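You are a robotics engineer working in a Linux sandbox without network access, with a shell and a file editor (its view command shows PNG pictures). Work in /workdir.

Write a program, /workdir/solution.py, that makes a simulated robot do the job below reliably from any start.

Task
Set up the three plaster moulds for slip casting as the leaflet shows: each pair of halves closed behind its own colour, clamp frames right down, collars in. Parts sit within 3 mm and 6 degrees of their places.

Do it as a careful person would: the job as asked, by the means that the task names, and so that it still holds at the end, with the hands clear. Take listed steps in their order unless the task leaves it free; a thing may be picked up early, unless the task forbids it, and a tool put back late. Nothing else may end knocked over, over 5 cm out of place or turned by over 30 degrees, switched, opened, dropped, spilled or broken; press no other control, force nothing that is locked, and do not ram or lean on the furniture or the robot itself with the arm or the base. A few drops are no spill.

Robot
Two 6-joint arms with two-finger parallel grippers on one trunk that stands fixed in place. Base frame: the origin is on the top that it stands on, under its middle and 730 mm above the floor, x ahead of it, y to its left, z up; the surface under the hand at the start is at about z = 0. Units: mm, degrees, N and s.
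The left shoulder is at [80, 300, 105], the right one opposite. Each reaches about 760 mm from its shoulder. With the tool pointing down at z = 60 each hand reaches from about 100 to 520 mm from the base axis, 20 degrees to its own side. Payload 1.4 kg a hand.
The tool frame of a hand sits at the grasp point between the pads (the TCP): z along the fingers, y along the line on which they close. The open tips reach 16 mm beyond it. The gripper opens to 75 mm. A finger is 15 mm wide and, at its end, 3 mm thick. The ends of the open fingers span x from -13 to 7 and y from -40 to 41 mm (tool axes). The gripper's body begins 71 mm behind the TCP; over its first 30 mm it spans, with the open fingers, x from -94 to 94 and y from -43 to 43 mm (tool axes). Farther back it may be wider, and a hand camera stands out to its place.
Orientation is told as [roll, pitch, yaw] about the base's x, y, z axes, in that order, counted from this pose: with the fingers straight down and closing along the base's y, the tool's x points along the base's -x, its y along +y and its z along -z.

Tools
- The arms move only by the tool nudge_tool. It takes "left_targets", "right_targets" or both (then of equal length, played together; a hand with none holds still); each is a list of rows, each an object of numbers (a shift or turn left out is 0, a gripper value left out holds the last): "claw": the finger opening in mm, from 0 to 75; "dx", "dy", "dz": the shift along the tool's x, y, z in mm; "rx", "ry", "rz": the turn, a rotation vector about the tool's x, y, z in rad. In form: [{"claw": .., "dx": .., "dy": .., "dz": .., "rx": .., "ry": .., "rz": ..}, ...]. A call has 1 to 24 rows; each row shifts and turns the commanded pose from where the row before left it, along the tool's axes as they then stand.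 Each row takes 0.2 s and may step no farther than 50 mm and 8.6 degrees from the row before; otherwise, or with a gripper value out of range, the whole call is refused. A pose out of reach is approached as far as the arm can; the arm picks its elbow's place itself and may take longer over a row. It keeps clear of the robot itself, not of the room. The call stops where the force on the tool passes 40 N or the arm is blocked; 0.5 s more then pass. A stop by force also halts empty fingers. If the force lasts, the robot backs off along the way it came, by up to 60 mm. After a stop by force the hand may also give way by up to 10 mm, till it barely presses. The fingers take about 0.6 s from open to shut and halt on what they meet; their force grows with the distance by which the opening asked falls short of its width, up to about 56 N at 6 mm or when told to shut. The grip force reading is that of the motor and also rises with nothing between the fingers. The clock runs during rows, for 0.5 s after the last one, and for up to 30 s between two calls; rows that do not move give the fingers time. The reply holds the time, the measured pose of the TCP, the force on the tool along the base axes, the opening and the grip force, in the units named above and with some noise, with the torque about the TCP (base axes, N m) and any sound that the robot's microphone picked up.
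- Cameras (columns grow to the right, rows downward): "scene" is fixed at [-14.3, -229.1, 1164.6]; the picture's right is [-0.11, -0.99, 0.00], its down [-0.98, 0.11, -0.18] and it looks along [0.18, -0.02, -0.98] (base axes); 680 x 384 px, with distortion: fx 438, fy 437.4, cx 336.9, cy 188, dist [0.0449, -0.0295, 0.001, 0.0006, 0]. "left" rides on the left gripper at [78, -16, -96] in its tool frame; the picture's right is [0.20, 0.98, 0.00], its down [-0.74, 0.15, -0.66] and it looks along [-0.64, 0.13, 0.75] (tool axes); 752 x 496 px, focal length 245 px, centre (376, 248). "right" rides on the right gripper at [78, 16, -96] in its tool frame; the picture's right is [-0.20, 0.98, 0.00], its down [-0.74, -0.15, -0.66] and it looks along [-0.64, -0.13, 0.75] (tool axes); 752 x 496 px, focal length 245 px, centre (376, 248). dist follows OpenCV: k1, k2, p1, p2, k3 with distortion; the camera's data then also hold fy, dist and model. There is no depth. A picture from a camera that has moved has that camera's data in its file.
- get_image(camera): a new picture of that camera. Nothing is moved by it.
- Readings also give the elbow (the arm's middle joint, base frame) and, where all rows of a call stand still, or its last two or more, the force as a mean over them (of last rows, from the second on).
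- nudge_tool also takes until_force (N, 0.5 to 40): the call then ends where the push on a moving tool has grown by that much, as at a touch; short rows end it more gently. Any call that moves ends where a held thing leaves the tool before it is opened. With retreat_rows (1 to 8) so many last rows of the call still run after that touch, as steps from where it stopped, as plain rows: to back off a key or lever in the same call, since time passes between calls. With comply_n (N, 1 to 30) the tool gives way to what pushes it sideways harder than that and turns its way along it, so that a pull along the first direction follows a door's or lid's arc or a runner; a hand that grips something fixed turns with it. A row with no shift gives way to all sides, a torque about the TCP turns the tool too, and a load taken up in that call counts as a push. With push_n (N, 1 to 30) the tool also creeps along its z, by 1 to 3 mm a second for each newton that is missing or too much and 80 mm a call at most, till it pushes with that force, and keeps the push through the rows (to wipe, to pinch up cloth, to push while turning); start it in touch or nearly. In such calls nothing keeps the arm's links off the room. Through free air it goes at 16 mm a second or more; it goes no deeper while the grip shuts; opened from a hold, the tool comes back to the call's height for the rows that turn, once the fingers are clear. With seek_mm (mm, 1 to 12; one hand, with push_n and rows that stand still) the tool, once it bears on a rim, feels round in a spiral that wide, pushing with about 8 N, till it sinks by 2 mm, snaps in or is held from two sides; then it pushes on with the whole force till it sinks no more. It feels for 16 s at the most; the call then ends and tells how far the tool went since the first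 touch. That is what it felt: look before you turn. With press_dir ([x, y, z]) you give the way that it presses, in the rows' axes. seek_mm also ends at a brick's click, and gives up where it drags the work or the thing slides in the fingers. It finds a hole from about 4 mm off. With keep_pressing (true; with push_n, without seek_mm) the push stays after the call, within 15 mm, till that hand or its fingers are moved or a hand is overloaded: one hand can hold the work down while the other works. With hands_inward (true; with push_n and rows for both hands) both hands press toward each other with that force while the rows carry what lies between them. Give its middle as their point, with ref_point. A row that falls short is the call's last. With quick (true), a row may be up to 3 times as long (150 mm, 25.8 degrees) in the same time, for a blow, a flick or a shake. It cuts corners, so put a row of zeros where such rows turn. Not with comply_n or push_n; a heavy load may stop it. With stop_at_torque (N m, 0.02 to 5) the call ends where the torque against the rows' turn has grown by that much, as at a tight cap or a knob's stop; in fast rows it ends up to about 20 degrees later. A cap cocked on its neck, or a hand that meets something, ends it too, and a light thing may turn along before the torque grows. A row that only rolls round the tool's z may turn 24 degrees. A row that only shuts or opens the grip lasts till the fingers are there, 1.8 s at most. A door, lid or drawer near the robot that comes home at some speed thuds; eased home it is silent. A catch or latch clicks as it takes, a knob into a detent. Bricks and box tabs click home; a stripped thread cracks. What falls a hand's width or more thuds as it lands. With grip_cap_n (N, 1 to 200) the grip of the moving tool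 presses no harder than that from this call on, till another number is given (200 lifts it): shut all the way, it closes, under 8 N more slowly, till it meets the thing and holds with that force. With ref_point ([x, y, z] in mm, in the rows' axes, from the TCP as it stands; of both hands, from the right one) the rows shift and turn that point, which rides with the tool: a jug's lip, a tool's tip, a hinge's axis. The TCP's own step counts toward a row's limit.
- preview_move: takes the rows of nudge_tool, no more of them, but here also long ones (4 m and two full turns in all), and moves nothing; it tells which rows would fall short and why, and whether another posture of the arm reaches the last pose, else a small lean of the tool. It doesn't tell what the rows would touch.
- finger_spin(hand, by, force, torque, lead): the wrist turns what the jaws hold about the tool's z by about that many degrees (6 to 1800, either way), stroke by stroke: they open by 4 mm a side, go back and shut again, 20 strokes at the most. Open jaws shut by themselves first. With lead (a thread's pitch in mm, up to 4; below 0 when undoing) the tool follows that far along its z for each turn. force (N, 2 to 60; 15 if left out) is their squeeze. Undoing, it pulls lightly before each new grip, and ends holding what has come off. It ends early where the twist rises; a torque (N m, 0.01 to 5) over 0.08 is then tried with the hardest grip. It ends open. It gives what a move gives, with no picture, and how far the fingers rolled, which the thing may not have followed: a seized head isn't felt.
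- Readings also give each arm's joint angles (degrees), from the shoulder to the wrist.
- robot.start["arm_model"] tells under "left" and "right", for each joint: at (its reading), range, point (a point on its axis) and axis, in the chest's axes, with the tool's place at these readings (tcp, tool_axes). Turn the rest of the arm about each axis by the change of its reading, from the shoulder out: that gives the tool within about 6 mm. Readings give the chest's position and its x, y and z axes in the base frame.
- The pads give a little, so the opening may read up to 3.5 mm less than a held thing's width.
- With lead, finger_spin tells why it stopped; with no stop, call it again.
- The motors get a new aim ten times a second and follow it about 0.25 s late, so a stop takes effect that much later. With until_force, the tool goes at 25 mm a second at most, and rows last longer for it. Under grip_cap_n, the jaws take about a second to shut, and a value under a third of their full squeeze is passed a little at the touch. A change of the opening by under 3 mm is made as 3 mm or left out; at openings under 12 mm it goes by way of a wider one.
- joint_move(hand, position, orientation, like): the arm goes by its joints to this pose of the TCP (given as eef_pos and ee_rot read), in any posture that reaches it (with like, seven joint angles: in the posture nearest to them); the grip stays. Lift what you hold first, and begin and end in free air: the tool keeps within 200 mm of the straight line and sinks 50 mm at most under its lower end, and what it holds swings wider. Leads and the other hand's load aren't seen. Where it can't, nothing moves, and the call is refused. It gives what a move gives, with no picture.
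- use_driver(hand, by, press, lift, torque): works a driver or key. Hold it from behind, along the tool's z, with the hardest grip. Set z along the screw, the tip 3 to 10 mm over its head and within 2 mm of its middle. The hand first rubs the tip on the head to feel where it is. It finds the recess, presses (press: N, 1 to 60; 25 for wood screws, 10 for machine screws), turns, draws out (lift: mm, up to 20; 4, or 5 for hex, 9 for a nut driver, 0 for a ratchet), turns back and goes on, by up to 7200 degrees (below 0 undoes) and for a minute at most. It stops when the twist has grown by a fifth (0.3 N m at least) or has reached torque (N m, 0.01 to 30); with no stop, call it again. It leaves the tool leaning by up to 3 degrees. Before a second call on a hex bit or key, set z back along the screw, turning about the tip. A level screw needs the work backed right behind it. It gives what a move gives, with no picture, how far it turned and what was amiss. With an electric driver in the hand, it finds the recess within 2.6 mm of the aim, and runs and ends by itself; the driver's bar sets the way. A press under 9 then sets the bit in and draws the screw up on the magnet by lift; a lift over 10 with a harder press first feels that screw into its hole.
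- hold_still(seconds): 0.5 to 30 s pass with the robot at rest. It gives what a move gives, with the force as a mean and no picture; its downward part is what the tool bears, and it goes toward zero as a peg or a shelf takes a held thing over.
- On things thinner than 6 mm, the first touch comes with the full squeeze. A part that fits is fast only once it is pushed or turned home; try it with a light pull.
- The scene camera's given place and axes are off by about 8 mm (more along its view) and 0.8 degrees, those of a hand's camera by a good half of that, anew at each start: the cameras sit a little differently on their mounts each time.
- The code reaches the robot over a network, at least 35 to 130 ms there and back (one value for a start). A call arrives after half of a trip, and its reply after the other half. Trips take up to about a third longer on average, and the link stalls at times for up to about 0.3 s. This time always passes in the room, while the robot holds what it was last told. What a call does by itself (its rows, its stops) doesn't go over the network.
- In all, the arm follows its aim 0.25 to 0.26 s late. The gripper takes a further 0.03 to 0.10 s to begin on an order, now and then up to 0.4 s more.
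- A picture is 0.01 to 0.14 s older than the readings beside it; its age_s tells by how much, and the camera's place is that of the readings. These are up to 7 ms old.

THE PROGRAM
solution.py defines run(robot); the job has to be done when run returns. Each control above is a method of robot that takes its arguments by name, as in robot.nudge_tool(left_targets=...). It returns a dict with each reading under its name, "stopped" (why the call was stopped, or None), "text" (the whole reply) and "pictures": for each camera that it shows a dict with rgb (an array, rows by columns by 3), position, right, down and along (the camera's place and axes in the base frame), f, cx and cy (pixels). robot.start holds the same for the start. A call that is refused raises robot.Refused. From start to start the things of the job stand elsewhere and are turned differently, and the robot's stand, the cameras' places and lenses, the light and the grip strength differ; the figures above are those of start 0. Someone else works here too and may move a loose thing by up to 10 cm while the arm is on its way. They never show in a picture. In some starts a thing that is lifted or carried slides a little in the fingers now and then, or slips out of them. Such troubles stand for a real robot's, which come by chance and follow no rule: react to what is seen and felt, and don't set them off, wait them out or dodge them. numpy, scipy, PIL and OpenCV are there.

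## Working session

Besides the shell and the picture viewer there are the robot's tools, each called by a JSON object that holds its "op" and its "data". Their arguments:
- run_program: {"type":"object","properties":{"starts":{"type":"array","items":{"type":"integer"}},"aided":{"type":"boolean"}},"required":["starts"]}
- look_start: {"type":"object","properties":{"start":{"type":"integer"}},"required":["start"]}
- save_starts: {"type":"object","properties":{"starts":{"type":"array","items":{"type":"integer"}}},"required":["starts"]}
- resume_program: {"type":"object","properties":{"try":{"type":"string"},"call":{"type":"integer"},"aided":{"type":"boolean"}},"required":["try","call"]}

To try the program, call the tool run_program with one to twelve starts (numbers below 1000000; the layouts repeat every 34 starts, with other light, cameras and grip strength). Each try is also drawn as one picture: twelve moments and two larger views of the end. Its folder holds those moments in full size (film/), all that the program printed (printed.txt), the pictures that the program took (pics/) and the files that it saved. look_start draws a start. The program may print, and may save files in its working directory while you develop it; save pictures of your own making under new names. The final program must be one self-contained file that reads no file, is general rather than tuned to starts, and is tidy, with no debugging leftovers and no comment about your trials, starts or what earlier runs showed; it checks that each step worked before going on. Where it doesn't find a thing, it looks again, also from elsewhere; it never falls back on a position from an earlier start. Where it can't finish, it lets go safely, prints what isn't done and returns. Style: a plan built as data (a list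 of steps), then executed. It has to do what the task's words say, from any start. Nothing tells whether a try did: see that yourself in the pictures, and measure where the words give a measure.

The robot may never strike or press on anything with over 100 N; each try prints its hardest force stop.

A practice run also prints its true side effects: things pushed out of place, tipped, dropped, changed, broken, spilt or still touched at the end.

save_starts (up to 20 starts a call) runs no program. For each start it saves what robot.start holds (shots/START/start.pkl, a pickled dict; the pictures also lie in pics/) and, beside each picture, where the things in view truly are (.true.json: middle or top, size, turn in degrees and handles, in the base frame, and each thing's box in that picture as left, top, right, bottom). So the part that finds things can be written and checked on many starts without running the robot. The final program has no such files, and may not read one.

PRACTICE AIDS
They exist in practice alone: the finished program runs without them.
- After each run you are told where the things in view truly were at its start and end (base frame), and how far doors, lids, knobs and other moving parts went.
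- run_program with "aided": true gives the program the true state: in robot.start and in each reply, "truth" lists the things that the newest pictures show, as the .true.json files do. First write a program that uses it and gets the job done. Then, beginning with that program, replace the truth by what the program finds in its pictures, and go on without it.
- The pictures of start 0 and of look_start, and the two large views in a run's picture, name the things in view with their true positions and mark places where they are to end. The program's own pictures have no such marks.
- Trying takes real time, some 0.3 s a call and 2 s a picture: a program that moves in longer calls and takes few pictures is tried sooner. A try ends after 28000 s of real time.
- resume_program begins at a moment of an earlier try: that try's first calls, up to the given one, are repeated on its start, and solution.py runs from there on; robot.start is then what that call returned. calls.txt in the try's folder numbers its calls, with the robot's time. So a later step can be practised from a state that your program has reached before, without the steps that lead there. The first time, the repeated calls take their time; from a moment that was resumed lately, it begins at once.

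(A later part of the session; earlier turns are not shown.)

```bash
cd /workdir; cat src/a_math.py src/b_shapes.py
```

```text
"""Sets up three plaster moulds on the casting bed, in the leaflet's order.

The hand cameras find every part by fitting its known shape to the edges in their
pictures. The same fits tell where the hands truly are, so each grasp and each
placement is steered by sight and checked by sight afterwards.
Units are mm and radians; a pose is a 4 x 4 matrix.
"""
import functools
import itertools
import math
from dataclasses import dataclass, field

import cv2
import numpy as np
from scipy.spatial import ConvexHull
from scipy.spatial.transform import Rotation

DEG = math.pi / 180
X, Y, Z = np.eye(3)
TOOL_DOWN = np.diag([-1.0, 1.0, -1.0])
HANDS = ("left", "right")


# ---------------------------------------------------------------- poses

def norm(v):
    return float(np.linalg.norm(v))


def unit(v):
    v = np.asarray(v, float)
    return v / np.maximum(np.linalg.norm(v, axis=-1, keepdims=True), 1e-12)


def skew(v):
    return np.array([[0, -v[2], v[1]], [v[2], 0, -v[0]], [-v[1], v[0], 0.0]])


def rot(vector):
    return cv2.Rodrigues(np.asarray(vector, float))[0]


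def rotvec(matrix):
    v = np.array([matrix[2, 1] - matrix[1, 2], matrix[0, 2] - matrix[2, 0], matrix[1, 0] - matrix[0, 1]]) / 2
    sine, cosine = math.sqrt(v @ v), (matrix[0, 0] + matrix[1, 1] + matrix[2, 2] - 1) / 2
    if cosine < -0.99:
        return Rotation.from_matrix(matrix[:3, :3]).as_rotvec()
    return v * (math.atan2(sine, cosine) / sine) if sine > 1e-12 else v


def pose(place=(0, 0, 0), turn=None):
    matrix = np.eye(4)
    matrix[:3, 3] = place
    if turn is not None:
        matrix[:3, :3] = turn
    return matrix


def inv(matrix):
    return pose(-matrix[:3, :3].T @ matrix[:3, 3], matrix[:3, :3].T)


def apply(matrix, points):
    return np.asarray(points, float) @ matrix[:3, :3].T + matrix[:3, 3]


def shifted(matrix, by):
    return pose(matrix[:3, 3] + by, matrix[:3, :3])


def stepped(matrix, step):
    """The pose shifted by step[:3] and turned about its own origin by step[3:], in the outer axes."""
    return pose(matrix[:3, 3] + step[:3], rot(step[3:]) @ matrix[:3, :3])


def offset(start, end):
    """The step that leads from one pose to another."""
    return np.r_[end[:3, 3] - start[:3, 3], rotvec(end[:3, :3] @ start[:3, :3].T)]


def lever(arm):
    """Maps a step about one point to the same step about the point that lies `arm` from it."""
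    matrix = np.eye(6)
    matrix[:3, 3:] = -skew(arm)
    return matrix


def angle(a, b):
    return math.acos(max(-1.0, min(1.0, float(unit(a) @ unit(b)))))


def aligning(a, b):
    """The least turn that takes direction a to direction b."""
    return rot(unit(np.cross(a, b)) * angle(a, b))


# ---------------------------------------------------------------- shapes

HEIGHTS = {"red": 46, "blue": 70, "green": 58}
PITCH = 105
POCKETS = {"red": -PITCH, "blue": 0, "green": PITCH}
BOARD, FLOOR, FOOT, SHOULDER, SPIGOT = 9, 12, 17.8, 22.6, 9.1


def box(x, y, z):
    return np.array(list(itertools.product(x, y, z)), float)


def drum(levels, sides=12):
    """Corners of a round body, given as (radius, height) pairs."""
    turns = np.arange(sides) * 2 * math.pi / sides
    return np.array([(r * math.cos(t), r * math.sin(t), z) for r, z in levels for t in turns])


def hull(corners):
    """The planes (outward normal, offset) of a convex body."""
    return np.unique(np.round(ConvexHull(corners).equations, 4) + 0.0, axis=0)


class Shape:
    """A rigid thing: convex solids that hide and collide, and points along the edges that show."""

    def __init__(self, name, colour=None, sides=1, spacing=2.5):
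        self.name, self.colour, self.spacing, self.ups = name, colour, spacing, [Z]
        self.twins = np.array([pose(turn=rot(Z * 2 * math.pi * i / sides)) for i in range(sides)])
        self.corners, self.planes, self.rows, self.patches, self.barrels = [], [], [], [], []

    def solid(self, corners):
        self.corners.append(np.asarray(corners, float))
        self.planes.append(hull(corners))

    def line(self, a, b, face, other, weight=1.0):
        """An edge between two faces with the given outward normals."""
        a, b = np.asarray(a, float), np.asarray(b, float)
        count = max(2, round(norm(b - a) / self.spacing))
        for t in (np.arange(count) + 0.8) / (count + 0.6):
            self.rows.append(np.r_[a + t * (b - a), unit(b - a), unit(face), unit(other), weight])

    def loop(self, corners, face, others=None, weight=1.0):
        for i, a in enumerate(corners):
            self.line(a, corners[(i + 1) % len(corners)], face, face if others is None else others[i], weight)

    def square(self, x, y, z, face, outward=1, weight=1.0):
        """A level rectangle whose edges lead on to upright faces."""
        corners = [(x[0], y[0], z), (x[1], y[0], z), (x[1], y[1], z), (x[0], y[1], z)]
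        self.loop(corners, face, [outward * n for n in (-Y, X, Y, -X)], weight)

    def arc(self, radius, z, face, wall, span=(0, 2 * math.pi), weight=1.0):
        """A level arc; its wall's normal is given as (outward, upward)."""
        count = max(4, round(radius * (span[1] - span[0]) / self.spacing))
        for t in span[0] + (np.arange(count) + 0.5) / count * (span[1] - span[0]):
            out = np.array([math.cos(t), math.sin(t), 0])
            self.rows.append(np.r_[radius * out + z * Z, np.cross(Z, out), face,
                                   unit(wall[0] * out + wall[1] * Z), weight])

    def patch(self, colour, centre, u, v):
        """A rectangle of one colour that faces along u x v."""
        centre, u, v = (np.asarray(a, float) for a in (centre, u, v))
        face = unit(np.cross(u, v))
        corners = np.array([centre - u - v, centre + u - v, centre + u + v, centre - u + v])
        self.patches.append((colour, corners, face))
        self.loop(corners, face, weight=2.5)

    def finish(self):
        rows = np.array(self.rows).reshape(-1, 13)
        self.points, self.tangents, self.faces, self.others = (rows[:, i:i + 3] for i in (0, 3, 6, 9))
        self.weights = rows[:, 12]
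        self.outline = np.vstack(self.corners)
        self.centre = (self.outline.min(0) + self.outline.max(0)) / 2
        self.radius = float(np.linalg.norm(self.outline - self.centre, axis=1).max())
        return self


def half_shape(colour):
    """Origin under the middle of the parting face; x points out of that face."""
    s = Shape(f"{colour} half", "white", 1)
    height = HEIGHTS[colour]
    step, bevel, top, neck = height - SHOULDER, height - 3.4, 23.25, 10.5
    s.solid(box((-28, 0), (-28, 28), (0, step)))
    s.solid(np.vstack([box((-25, 0), (-25, 25), (step, bevel)), box((-top, 0), (-top, top), (height,))]))
    for half, z, face, hollow in ((28, 0, -Z, 15), (28, step, Z, None), (top, height, Z, neck)):
        s.line((-half, -half, z), (-half, half, z), face, -X)
        for side in (-1, 1):
            s.line((-half, side * half, z), (0, side * half, z), face, side * Y)
            if hollow:
                s.line((0, side * hollow, z), (0, side * half, z), face, X)
    s.line((-25, -25, bevel), (-25, 25, bevel), Z, -X, weight=-1)
    for side in (-1, 1):
        s.line((-25, side * 25, bevel), (0, side * 25, bevel), Z, side * Y, weight=-1)
        for half, z in ((28, (0, step)), (25, (step, bevel))):
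            s.line((-half, side * half, z[0]), (-half, side * half, z[1]), -X, side * Y)
            s.line((0, side * half, z[0]), (0, side * half, z[1]), X, side * Y)
        s.line((0, side * neck, height - 16), (0, side * neck, height), X, -side * Y)
    s.arc(neck, height, Z, (-1, 0), (math.pi / 2, 3 * math.pi / 2))
    s.patch(colour, (-18.2, 0, height), 3.1 * X, 17.9 * Y)
    s.patch(colour, (-28, 0, step - 5.3), 3.2 * Z, 22 * Y)
    s.ups += [X, -X]
    return s.finish()


def foot_shape():
    s = Shape("foot", "white", 4)
    s.solid(box((-28, 28), (-28, 28), (0, FOOT)))
    s.solid(drum([(15, FOOT), (13, 23)]))
    s.square((-28, 28), (-28, 28), FOOT, Z)
    s.square((-28, 28), (-28, 28), 0, -Z)
    for x, y in itertools.product((-1, 1), (-1, 1)):
        s.line((28 * x, 28 * y, 0), (28 * x, 28 * y, FOOT), x * X, y * Y)
    s.arc(13, 23, Z, (5, 2))
    s.arc(15, FOOT, Z, (5, 2))
    return s.finish()


def frame_shape():
    s = Shape("frame", "orange", 4)
    inner = 25.75
    for side in (-1, 1):
        s.solid(box((side * inner, side * 29), (-29, 29), (0, 16)))
        s.solid(box((-29, 29), (side * inner, side * 29), (0, 16)))
    for z, face in ((0, -Z), (16, Z)):
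        s.square((-29, 29), (-29, 29), z, face)
        s.square((-inner, inner), (-inner, inner), z, face, -1)
    for x, y in itertools.product((-1, 1), (-1, 1)):
        s.line((29 * x, 29 * y, 0), (29 * x, 29 * y, 16), x * X, y * Y)
    return s.finish()


def collar_shape():
    s = Shape("collar", "dark", 24)
    s.solid(drum([(21, SPIGOT), (21, 26)], 20))
    s.solid(drum([(9.5, 0), (9.5, SPIGOT)]))
    s.arc(21, 26, Z, (1, 0))
    s.arc(16.8, 26, Z, (-1, 0.6))
    s.arc(21, SPIGOT, -Z, (1, 0))
    s.barrels.append((21, SPIGOT, 26))
    s.ups.append(unit((SPIGOT, 0, 12)))
    return s.finish()


def bed_shape():
    """Origin under the middle; x runs from the red pocket to the green one, the marks lie toward -y."""
    s = Shape("bed", "wood", 1, 4.0)
    s.solid(box((-160, 160), (-45, 45), (0, FLOOR)))
    for side in (-1, 1):
        s.solid(box((-160, 160), (side * 29, side * 45), (FLOOR, 18)))
        s.solid(box((side * 29, side * (PITCH - 29)), (-29, 29), (FLOOR, 18)))
        s.solid(box((side * (PITCH + 29), side * 160), (-29, 29), (FLOOR, 18)))
    s.square((-160, 160), (-45, 45), 18, Z)
    s.square((-160, 160), (-45, 45), 0, -Z)
    for colour, x in POCKETS.items():
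        s.square((x - 29, x + 29), (-29, 29), 18, Z, -1)
        s.square((x - 29, x + 29), (-29, 29), FLOOR, Z, -1, weight=0.3)
        s.patch(colour, (x, -35.6, 18), 22 * X, 5.5 * Y)
    return s.finish()


def board_shape():
    s = Shape("board", "brown", 2, 10.0)
    s.solid(box((-165, 165), (-400, 400), (0, BOARD)))
    s.square((-165, 165), (-400, 400), BOARD, Z)
    s.square((-165, 165), (-400, 400), 0, -Z)
    return s.finish()


def leaflet_shape():
    """Origin under the middle of its lower edge; it leans back along x."""
    s = Shape("leaflet", "white", 1, 10.0)
    corners = np.array([(0, -210, 0), (0, 210, 0), (146, 210, 272), (146, -210, 272)], float)
    s.solid(np.vstack([corners, corners[2:] * (1, 1, 0)]))
    s.loop(corners, unit((-272, 0, 146)))
    return s.finish()


def finger_shape(hand, opening):
    """The fingers' edges that stand out against the scene in the hand's own camera (tool axes)."""
    s = Shape("fingers", spacing=2.0)
    s.corners.append(box((0,), (0,), (0,)))
    lines = [((7.2, 25.2, -54.5), (7.3, 7.55, -12.7)), ((7.3, 7.55, -12.7), (7.3, 2.7, 14.2)),
             ((4, 0.2, 14.8), (-5, -0.4, 14.0)), ((-5, -0.4, 14.0), (-45, 2.0, -30.7))]
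    heel = [((-30, 24.9, -62.7), (7.3, 25.1, -62.6)), ((7.3, 25.1, -62.6), (7.2, 25.2, -54.8))]
    for side in (-1, 1):
        for ends in lines + (heel if (side > 0) == (hand == "right") else []):
            s.line(*((x, side * (y + opening / 2), z) for x, y, z in ends), X - Z, X - Z)
    return s.finish()


def gripper_solids(opening):
    """Convex pieces of the fingers and of the gripper's body (tool axes)."""
    sections = [(16, -6, 2.6), (-12.7, -30, 7.6), (-36, -50, 17.5), (-55, -75, 25.3), (-64, -92, 25.3),
                (-80, -92, 25.3)]
    solids = []
    for side in (-1, 1):
        for pair in zip(sections, sections[1:]):
            solids.append(np.vstack([box((back, 7.4), (side * opening / 2, side * (opening / 2 + thick)), (z,))
                                     for z, back, thick in pair]))
    return solids + [box((-85, 8), (-46, 46), (-106, -70))]


FOOT_SHAPE, FRAME_SHAPE, COLLAR_SHAPE, BED_SHAPE = foot_shape(), frame_shape(), collar_shape(), bed_shape()
HALF_SHAPES = {colour: half_shape(colour) for colour in POCKETS}
BOARD_SHAPE, LEAFLET_SHAPE = board_shape(), leaflet_shape()
```

```bash
cd /workdir; cat src/c_fit.py src/d_arm.py
```

```text
# ---------------------------------------------------------------- fitting shapes to pictures

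def blocked(planes, eye, points, margin=0.3):
    """Which of the points a convex body hides from the eye."""
    at_eye = planes[:, :3] @ eye + planes[:, 3] + margin
    at_point = points @ planes[:, :3].T + planes[:, 3] + margin
    with np.errstate(divide="ignore", invalid="ignore"):
        crossing = at_eye / (at_eye - at_point)
    enters = np.where(at_eye > 0, np.where(at_point > 0, 2.0, crossing), 0).max(1)
    leaves = np.where((at_eye <= 0) & (at_point > 0), crossing, 1).min(1)
    return enters < leaves


def visible_edges(shape, eye):
    """Points, tangents and weights of the edges that show from an eye given in the shape's axes."""
    view = unit(eye - shape.points)
    a, b = (view * shape.faces).sum(1), (view * shape.others).sum(1)
    front, back = np.maximum(a, b), np.minimum(a, b)
    rim = back < 0.0
    keep = (front > 0.12) & (rim | ((back > 0.15) & (shape.weights > 0)))
    points, tangents = shape.points[keep], shape.tangents[keep]
    weights = (np.abs(shape.weights) * np.where(rim, 1, 0.6))[keep]
    for radius, low, high in shape.barrels:
        reach = math.hypot(eye[0], eye[1])
        if reach > radius + 1:
            heights = np.linspace(low + 2, high - 2, 5)
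            for turn in math.atan2(eye[1], eye[0]) + np.array([-1, 1]) * math.acos(radius / reach):
                points = np.vstack([points, [(radius * math.cos(turn), radius * math.sin(turn), z) for z in heights]])
                tangents, weights = np.vstack([tangents, np.tile(Z, (5, 1))]), np.r_[weights, np.ones(5)]
    hidden = np.zeros(len(points), bool)
    for planes in shape.planes:
        hidden |= blocked(planes, eye, points)
    return points[~hidden], tangents[~hidden], weights[~hidden]


def disc(radius):
    return cv2.getStructuringElement(cv2.MORPH_ELLIPSE, (2 * radius + 1, 2 * radius + 1))


PAD = 48


class Picture:
    def __init__(self, data):
        self.rgb = np.asarray(data["rgb"])
        self.smooth = cv2.GaussianBlur(self.rgb.astype(np.float32), (0, 0), 0.7)
        self.f, self.middle = data["f"], np.array([data["cx"], data["cy"]]) - 0.5
        self.size = np.array(self.rgb.shape[1::-1])
        u, _, vt = np.linalg.svd(np.column_stack([data["right"], data["down"], data["along"]]))
        self.camera = pose(data["position"], u @ vt)
        self.free = np.ones(self.rgb.shape[:2], bool)
        self.responses = None

    def painted(self, solids, seen, grow=0):
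        """A mask of where convex solids show."""
        mask = np.zeros(self.rgb.shape[:2], np.uint8)
        for corners in solids:
            there = apply(seen, corners)
            if there[:, 2].min() > 5:
                outline = cv2.convexHull(self.pixels(there).clip(-9000, 9000).astype(np.float32))
                cv2.fillConvexPoly(mask, (outline * 8).round().astype(np.int32), 1, shift=3)
        if grow:
            mask = cv2.dilate(mask, disc(grow))
        return mask > 0

    def edge_maps(self):
        """For eight directions, how clearly an edge with that normal passes near each pixel."""
        if self.responses is None:
            image = cv2.GaussianBlur(self.smooth, (0, 0), 0.7)
            gx, gy = (cv2.Sobel(image, -1, *order, scale=1 / 8) for order in ((1, 0), (0, 1)))
            add = np.ones((1, 3), np.float32)
            xx, xy, yy = (cv2.transform(a, add) for a in (gx * gx, gx * gy, gy * gy))
            least = 1.2 + 0.003 * cv2.transform(image, add)
            strength = np.clip((np.sqrt(xx + yy) / least - 1) / 2.5, 0, 1) * self.free
            maps = []
            for turn in np.arange(8) * math.pi / 8:
                c, s = math.cos(turn), math.sin(turn)
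                share = (c * c * xx + 2 * c * s * xy + s * s * yy) / (xx + yy + 1e-6)
                share *= share
                maps.append(cv2.GaussianBlur(strength * share * share, (0, 0), 1.0))
            maps = np.array(maps)
            self.responses = np.pad(maps - 0.6 * maps.mean(0), ((0, 0), (PAD, PAD), (PAD, PAD)))
        return self.responses

    def slide(self, shape, seen, reach, hiders=(), most=140):
        """Slides the shape's outline over the picture; gives the best score and the pose that goes with it."""
        _, pixels, normals, weights = self.edges(shape, seen, hiders)
        if len(pixels) < 12:
            return 0.0, seen
        every = 1 + len(pixels) // most
        pixels, normals, weights = pixels[::every], normals[::every], weights[::every].astype(np.float32)
        reach = int(min(reach, PAD))
        kinds = np.round(np.arctan2(normals[:, 1], normals[:, 0]) / (math.pi / 8)).astype(int) % 8
        cells = pixels.round().astype(int) + PAD - reach
        windows = np.lib.stride_tricks.sliding_window_view(self.edge_maps(), (2 * reach + 1,) * 2, (1, 2))
        scores = np.tensordot(weights / weights.sum(), windows[kinds, cells[:, 1], cells[:, 0]], 1)
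        row, column = np.unravel_index(scores.argmax(), scores.shape)
        middle = pixels.mean(0)
        before, after = self.rays(np.array([middle, middle + (column - reach, row - reach)]))
        depth = apply(seen, shape.centre)[2]
        return float(scores[row, column]), shifted(seen, (after - before) * depth)

    def rays(self, pixels):
        return np.column_stack([(pixels - self.middle) / self.f, np.ones(len(pixels))])

    def pixels(self, points):
        """Where points, given in the camera's axes, show."""
        return self.f * points[:, :2] / np.maximum(points[:, 2:], 1.0) + self.middle

    def shows(self, pixels):
        inside = ((pixels > 3) & (pixels < self.size - 4)).all(1)
        cells = np.where(inside[:, None], pixels, 0).round().astype(int)
        return inside & self.free[cells[:, 1], cells[:, 0]]

    def edges(self, shape, seen, hiders=()):
        """The model's edge points (own axes) with their pixels, image normals and weights."""
        points, tangents, weights = visible_edges(shape, inv(seen)[:3, 3])
        there = apply(seen, points)
        pixels = self.pixels(there)
        keep = self.shows(pixels) & (there[:, 2] > 20)
        for other, place in hiders:
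            back = inv(place)
            for planes in other.planes:
                keep &= ~blocked(planes, back[:3, 3], apply(back, there), 0.5)
        along = self.pixels(apply(seen, points + tangents)) - pixels
        weights = weights * np.minimum(1, np.linalg.norm(along, axis=1) * shape.spacing / 3)
        normals = unit(along[:, ::-1] * (1, -1))
        return points[keep], pixels[keep], normals[keep], weights[keep]

    def search(self, pixels, normals, reach, count=3):
        """The strongest steps in colour across each edge point: offsets in pixels and strengths from 0 to 1."""
        steps = np.arange(-reach - 2, reach + 3)
        profile = 0
        for side in (-1.3, 0, 1.3):
            at = (pixels + side * normals[:, ::-1] * (1, -1))[:, None] + steps[:, None] * normals[:, None]
            profile = profile + cv2.remap(self.smooth, at.astype(np.float32), None, cv2.INTER_CUBIC,
                                          borderMode=cv2.BORDER_REPLICATE) / 3
        slope = np.linalg.norm(profile[:, 2:] - profile[:, :-2], axis=2) / 2
        before, here, after = slope[:, :-2], slope[:, 1:-1], slope[:, 2:]
        least = 1.5 + 0.012 * profile[:, 2:-2].mean(2)
        peaks = np.where((here > before) & (here >= after) & (here > least), here, 0)
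        where = steps[2:-2] + (before - after) / np.minimum(2 * (before - 2 * here + after), -1e-6)
        best = np.argsort(-peaks, axis=1)[:, :count]
        peaks, least, where = (np.take_along_axis(a, best, 1) for a in (peaks, least, where))
        strength = np.clip((peaks - least) / (3 * least), 0, 1) * np.sqrt(peaks / np.maximum(peaks[:, :1], 1e-6))
        return np.where(peaks > 0, where, 0), strength

    def slopes(self, points, seen, normals):
        """How far each point moves along its image normal for a step of the pose in the camera's axes."""
        there = apply(seen, points)
        scale = self.f / there[:, 2:]
        pull = np.column_stack([normals, -(normals * there[:, :2]).sum(1) / there[:, 2]]) * scale
        return np.hstack([pull, np.cross(there - seen[:3, 3], pull)])


@dataclass
class Fit:
    seen: np.ndarray          # the thing's pose in the camera's axes
    info: np.ndarray          # how sharply the picture alone fixes that pose
    pull: np.ndarray          # the picture's pull away from it, where a prior held it back
    support: float            # the share of its visible edges that were found
    length: float             # the weight of its visible edges


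def fit_shape(picture, shape, seen, prior=None, hiders=(), reaches=(6, 4, 2, 2)):
    """Moves a pose until the shape's edges lie on the picture's. The prior is (pose, information)."""
    anchor, stiffness = prior or (seen, np.diag([1 / 30 ** 2] * 3 + [1 / (20 * DEG) ** 2] * 3))
    for reach in reaches:
        points, pixels, normals, weights = picture.edges(shape, seen, hiders)
        if len(points) < 8:
            return Fit(seen, np.zeros((6, 6)), np.zeros(6), 0.0, 0.0)
        where, strength = picture.search(pixels, normals, reach)
        for width in (0.6 * reach, 0.4 * reach, 0.3 * reach):
            moved = ((picture.pixels(apply(seen, points)) - pixels) * normals).sum(1)
            gaps = where - moved[:, None]
            belief = strength * np.exp(-0.5 * (gaps / width) ** 2)
            choice = belief.argmax(1)[:, None]
            gaps, belief = np.take_along_axis(gaps, choice, 1)[:, 0], np.take_along_axis(belief, choice, 1)[:, 0]
            slopes = picture.slopes(points, seen, normals)
            weighted = slopes.T * (belief * weights / max(1.0, 0.3 * reach) ** 2)
            info, pull = weighted @ slopes, weighted @ gaps
            step = np.linalg.solve(info + stiffness, pull + stiffness @ offset(seen, anchor))
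            seen = stepped(seen, step)
    found = np.sqrt(strength) * np.exp(-0.5 * ((where - moved[:, None]) / 0.9) ** 2)
    return Fit(seen, info, pull - info @ step, float(found.max(1) @ weights / weights.sum()), float(weights.sum()))


def track(picture, shape, seen, doubt, hiders=()):
    """Fits a shape near where it is expected; doubt is the covariance of that pose."""
    points, pixels, normals, _ = picture.edges(shape, seen, hiders)
    if len(points) < 8:
        return fit_shape(picture, shape, seen, hiders=hiders, reaches=(2,))
    slopes = picture.slopes(points, seen, normals)
    bends = slopes - normals @ np.linalg.lstsq(normals, slopes, rcond=0.05)[0]
    sway, bend = (math.sqrt(((s @ doubt) * s).sum(1).mean()) for s in (slopes, bends))
    prior, start = (seen, np.linalg.inv(2 * doubt)), seen
    if sway > 1.2:
        count = int(min(bend ** 2 * 1.5, 60))
        steps = np.random.default_rng(0).multivariate_normal(np.zeros(6), doubt, count)
        across = np.diag([1.0, 1.0, 0, 0, 0, 0]) * (shape.radius < 100)
        tries = [picture.slide(shape, stepped(seen, step - across @ step), 3 + 4 * sway, hiders)
                 for step in [np.zeros(6), *steps]]
        start = max(tries, key=lambda t: t[0])[1]
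    reaches = (3, 2, 2) if bend < 0.8 else (5, 3, 2, 2) if bend < 2 else (8, 6, 4, 3, 2, 2)
    return fit_shape(picture, shape, start, prior, hiders, reaches)


def find_mount(picture, hand, opening, given):
    """The camera's true pose on its hand, from where the fingers show; given is its nominal pose."""
    shape, seen = finger_shape(hand, opening), inv(given)
    prior = seen, np.diag([1 / 5.0 ** 2] * 3 + [1 / (0.3 * DEG) ** 2] * 3)
    tries = [picture.slide(shape, shifted(seen, depth * Z), 26) for depth in range(-15, 16, 3)]
    fit = fit_shape(picture, shape, max(tries, key=lambda t: t[0])[1], prior, reaches=(5, 3, 2, 2))
    return inv(fit.seen)


# ---------------------------------------------------------------- the arms

JOINTS = [0, 1, 3, 4, 5, 6]
ZERO = np.array([0, 0, 0, 0, 90, 0]) * DEG
LEAST_REVERSAL = np.array([0.1, 0.15, 0.15, 0.1, 0.12, 0.45]) * DEG


def turns(axis, angles):
    """Rotation matrices about one of the base axes, for an array of angles."""
    c, s = np.cos(angles), np.sin(angles)
    i, j = (axis + 1) % 3, (axis + 2) % 3
    matrices = np.zeros(np.shape(angles) + (3, 3))
    matrices[..., axis, axis] = 1
    matrices[..., i, i], matrices[..., j, j], matrices[..., j, i], matrices[..., i, j] = c, c, s, -s
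    return matrices


class Linkage:
    """An arm's geometry. Its joints: swing, shoulder, elbow, wrist pitch, wrist tilt and roll."""

    def __init__(self, model, chest):
        points, axes = np.array(model["point"])[JOINTS] + chest, np.array(model["axis"])[JOINTS]
        tool = np.array(model["tool_axes"]).T
        mirror = np.sign(axes[0, 2])
        self.signs = np.array([mirror, 1, 1, 1, mirror, mirror])
        q = self.joints(model["at"])
        self.limits = np.sort((np.array(model["range"])[JOINTS].T * DEG - ZERO) * self.signs, axis=0)
        self.base = points[0] * (1, 1, 0)
        flat = (points - self.base) @ turns(2, q[0])
        self.shoulder = flat[1] * (1, 0, 1)
        pitches = turns(1, np.cumsum(q[1:4]))
        self.links = [(flat[i + 2] - flat[i + 1]) @ pitches[i] * keep
                      for i, keep in enumerate([(0, 0, 1), (1, 0, 1), (0, 0, 1)])]
        wrist = self.base + turns(2, q[0]) @ (self.shoulder + sum(p @ link for p, link in zip(pitches, self.links)))
        self.tip = (np.array(model["tcp"]) + chest - wrist) @ tool * (1, 0, 1)

    def joints(self, reading):
        return (np.array(reading)[JOINTS] * DEG - ZERO) * self.signs

    def chain(self, q):
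        """The shoulder, elbow and two wrist points, and the tool's pose; q may hold many postures."""
        swing = turns(2, q[..., 0])
        points = [self.base + swing @ self.shoulder]
        for i, link in enumerate(self.links):
            frame = swing @ turns(1, q[..., 1:i + 2].sum(-1))
            points.append(points[-1] + frame @ link)
        tool = np.zeros(q.shape[:-1] + (4, 4))
        tool[..., :3, :3] = frame @ turns(0, q[..., 4]) @ turns(2, q[..., 5])
        tool[..., :3, 3], tool[..., 3, 3] = points[-1] + tool[..., :3, :3] @ self.tip, 1
        return np.stack(points, -2), tool

    def tool(self, q):
        return self.chain(q)[1]

    def jacobian(self, q):
        """The tool's step for a turn of each joint."""
        points, tool = self.chain(q)
        swing = turns(2, q[0])
        axes = np.array([Z, swing[:, 1], swing[:, 1], swing[:, 1], swing @ turns(1, q[1:4].sum())[:, 0], tool[:3, 2]])
        return np.vstack([np.cross(axes, tool[:3, 3] - np.vstack([self.base, points, points[-1]])).T, axes.T])

    def solve(self, tool):
        """The posture for a pose of the tool (or many); not a number where it is too far."""
        turn = tool[..., :3, :3]
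        wrist = tool[..., :3, 3] - turn @ self.tip - self.base
        swing = np.arctan2(wrist[..., 1], wrist[..., 0])
        rest = turns(2, -swing) @ turn
        pitch = np.arctan2(rest[..., 0, 2], rest[..., 2, 2]) % (2 * math.pi)
        upper, fore, last = (norm(link) for link in self.links)
        out = np.hypot(wrist[..., 0], wrist[..., 1]) - last * np.sin(pitch) - self.shoulder[0]
        up = wrist[..., 2] - last * np.cos(pitch) - self.shoulder[2]
        with np.errstate(invalid="ignore"):
            bend = np.arccos((out ** 2 + up ** 2 - upper ** 2 - fore ** 2) / (2 * upper * fore))
        shoulder = np.arctan2(out, up) - np.arctan2(fore * np.sin(bend), upper + fore * np.cos(bend))
        elbow = bend - math.atan2(self.links[1][0], self.links[1][2])
        return np.stack([swing, shoulder, elbow, pitch - shoulder - elbow, np.arcsin(-rest[..., 1, 2].clip(-1, 1)),
                         np.arctan2(rest[..., 1, 0], rest[..., 1, 1])], -1)

    def room(self, q):
        """How far a posture stays from the ends of the joints; below zero where it can't be taken."""
        return np.nan_to_num(np.minimum(q - self.limits[0], self.limits[1] - q).min(-1), nan=-1.0)


class Arm:
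    """Drives one arm by postures, and makes up for the friction that leaves each joint short of its aim."""

    def __init__(self, robot, hand):
        self.robot, self.hand = robot, hand
        self.linkage = Linkage(robot.start["arm_model"][hand], np.array(robot.start["chest position"]))
        self.q = self.linkage.joints(robot.start[f"{hand}_joint angles"])
        self.lash, self.heading, self.play = np.zeros(6), np.zeros(6), np.full(6, 0.3 * DEG)
        self.read(robot.start)
        self.aim = self.q.copy()
        self.drag = np.array([[0, 0.33], [-0.1, 1.05], [0, 0.85], [0, 0.58], [0, 0.63], [0, 0.58]]) * DEG
        self.doubt = np.array([np.diag([0.3, 0.12]) ** 2] * 6) * DEG ** 2
        picture = Picture(robot.start["pictures"][hand])
        self.mount = find_mount(picture, hand, self.opening, inv(self.linkage.tool(self.q)) @ picture.camera)

    def read(self, reply):
        self.opening, self.force, place, rpy, angles = (reply[f"{self.hand}_{name}"] for name in (
            "grip_width", "contact_force", "eef_pos", "ee_rot", "joint angles"))
        tool = pose(place, Rotation.from_euler("xyz", rpy, degrees=True).as_matrix() @ TOOL_DOWN)
        q = self.linkage.joints(angles)
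        weights = np.array([1, 1, 1, 1 / DEG, 1 / DEG, 1 / DEG]) ** 2
        slopes = self.linkage.jacobian(q)
        q += np.linalg.solve(slopes.T * weights @ slopes + np.eye(6) / DEG ** 2,
                             slopes.T * weights @ offset(self.linkage.tool(q), tool))
        self.reach(q)

    def reach(self, q):
        """Notes a new posture, and on which side of its play it leaves each joint."""
        self.lash, self.q = np.clip(self.lash + (q - self.q) / self.play, -1, 1), q

    @property
    def link(self):
        """The posture of the links, which trail their motors by the play."""
        return self.q - self.play * self.lash

    def rows(self, path, stride):
        """The rows that lead the links through the postures; the slack is taken up before the first leg."""
        aims, q = [self.aim], self.link
        for goal in path:
            moves = np.abs(goal - q) > np.where((goal - q) * self.heading < 0, LEAST_REVERSAL, 0.03 * DEG)
            self.heading = np.where(moves, np.sign(goal - q), self.heading)
            lead = np.where(moves, self.drag[:, 0] + (self.drag[:, 1] + self.play) * self.heading, aims[-1] - q)
            goal = np.where(moves, goal, q)
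            if len(aims) == 1 and np.abs(q + lead - aims[-1]).max() > 0.4 * DEG:
                aims.append(self.within(q + 0.15 * (aims[-1] - q) + 0.85 * lead))
            start, end = aims[-1], self.within(goal + lead)
            count = 1
            while True:
                leg = np.linspace(start, end, count + 1)
                tools = self.linkage.tool(leg)
                steps = np.array([offset(a, b) for a, b in zip(tools, tools[1:])])
                excess = max(np.linalg.norm(steps[:, :3], axis=1).max() / stride,
                             np.linalg.norm(steps[:, 3:], axis=1).max() / (8.3 * DEG))
                if excess <= 1:
                    break
                count = max(count + 1, math.ceil(count * excess))
            aims.extend(leg[1:])
            q = goal
        self.aim = aims[-1]
        tools = self.linkage.tool(np.array(aims))
        return [dict(zip(("dx", "dy", "dz", "rx", "ry", "rz"), map(float, offset(np.eye(4), inv(a) @ b))))
                for a, b in zip(tools, tools[1:])]

    def within(self, q):
        return np.clip(q, self.linkage.limits[0] + 1.5 * DEG, self.linkage.limits[1] - 1.5 * DEG)

    def learn(self, before, settled):
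        """After a move in free air: updates each joint's bias and friction from how far it stayed behind."""
        travel = np.abs(self.q - before)
        for joint in range(6):
            self.doubt[joint] += np.diag([1, 0.2]) * DEG ** 2 * (0.001 + 0.05 * travel[1:4].sum())
            if (settled or joint < 3) and travel[joint] > 0.25 * DEG and self.lash[joint] * self.heading[joint] > 0:
                slope = np.array([1, self.heading[joint]])
                gain = self.doubt[joint] @ slope / (slope @ self.doubt[joint] @ slope + (0.1 * DEG) ** 2)
                self.drag[joint] += gain * (self.aim[joint] - self.q[joint] - slope @ self.drag[joint])
                self.doubt[joint] -= np.outer(gain, slope @ self.doubt[joint])


def drive(paths, stride=45, claw=None, rest=0, free=True, **options):
    """Plays paths of postures, one for each arm given, at once; tells why the move was stopped, if it was."""
    before = {arm: arm.q for arm in paths}
    rows = {arm: arm.rows(path, stride) for arm, path in paths.items()}
    count = max(1, max(map(len, rows.values())) + rest)
    for own in rows.values():
        own.extend({} for _ in range(count - len(own)))
        if claw is not None:
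            own[0]["claw"] = float(claw)
    robot = next(iter(paths)).robot
    for first in range(0, count, 24):
        reply = robot.nudge_tool(**{f"{arm.hand}_targets": own[first:first + 24] for arm, own in rows.items()},
                                 **options)
        if reply["stopped"]:
            break
    for arm, path in paths.items():
        for passed in path[:-1]:
            arm.reach(passed)
        arm.read(reply)
        if reply["stopped"]:
            arm.aim, arm.heading = arm.q.copy(), np.zeros(6)
            arm.doubt[:, 0, 0] += (0.7 * DEG) ** 2
        elif free:
            arm.learn(before[arm], rest > 1)
    log("drive", [a.hand for a in paths], count, reply["clock"], reply["stopped"], reply.get("sound"), np.round(arm.force), arm.opening)  #DEV
    return reply["stopped"]
```

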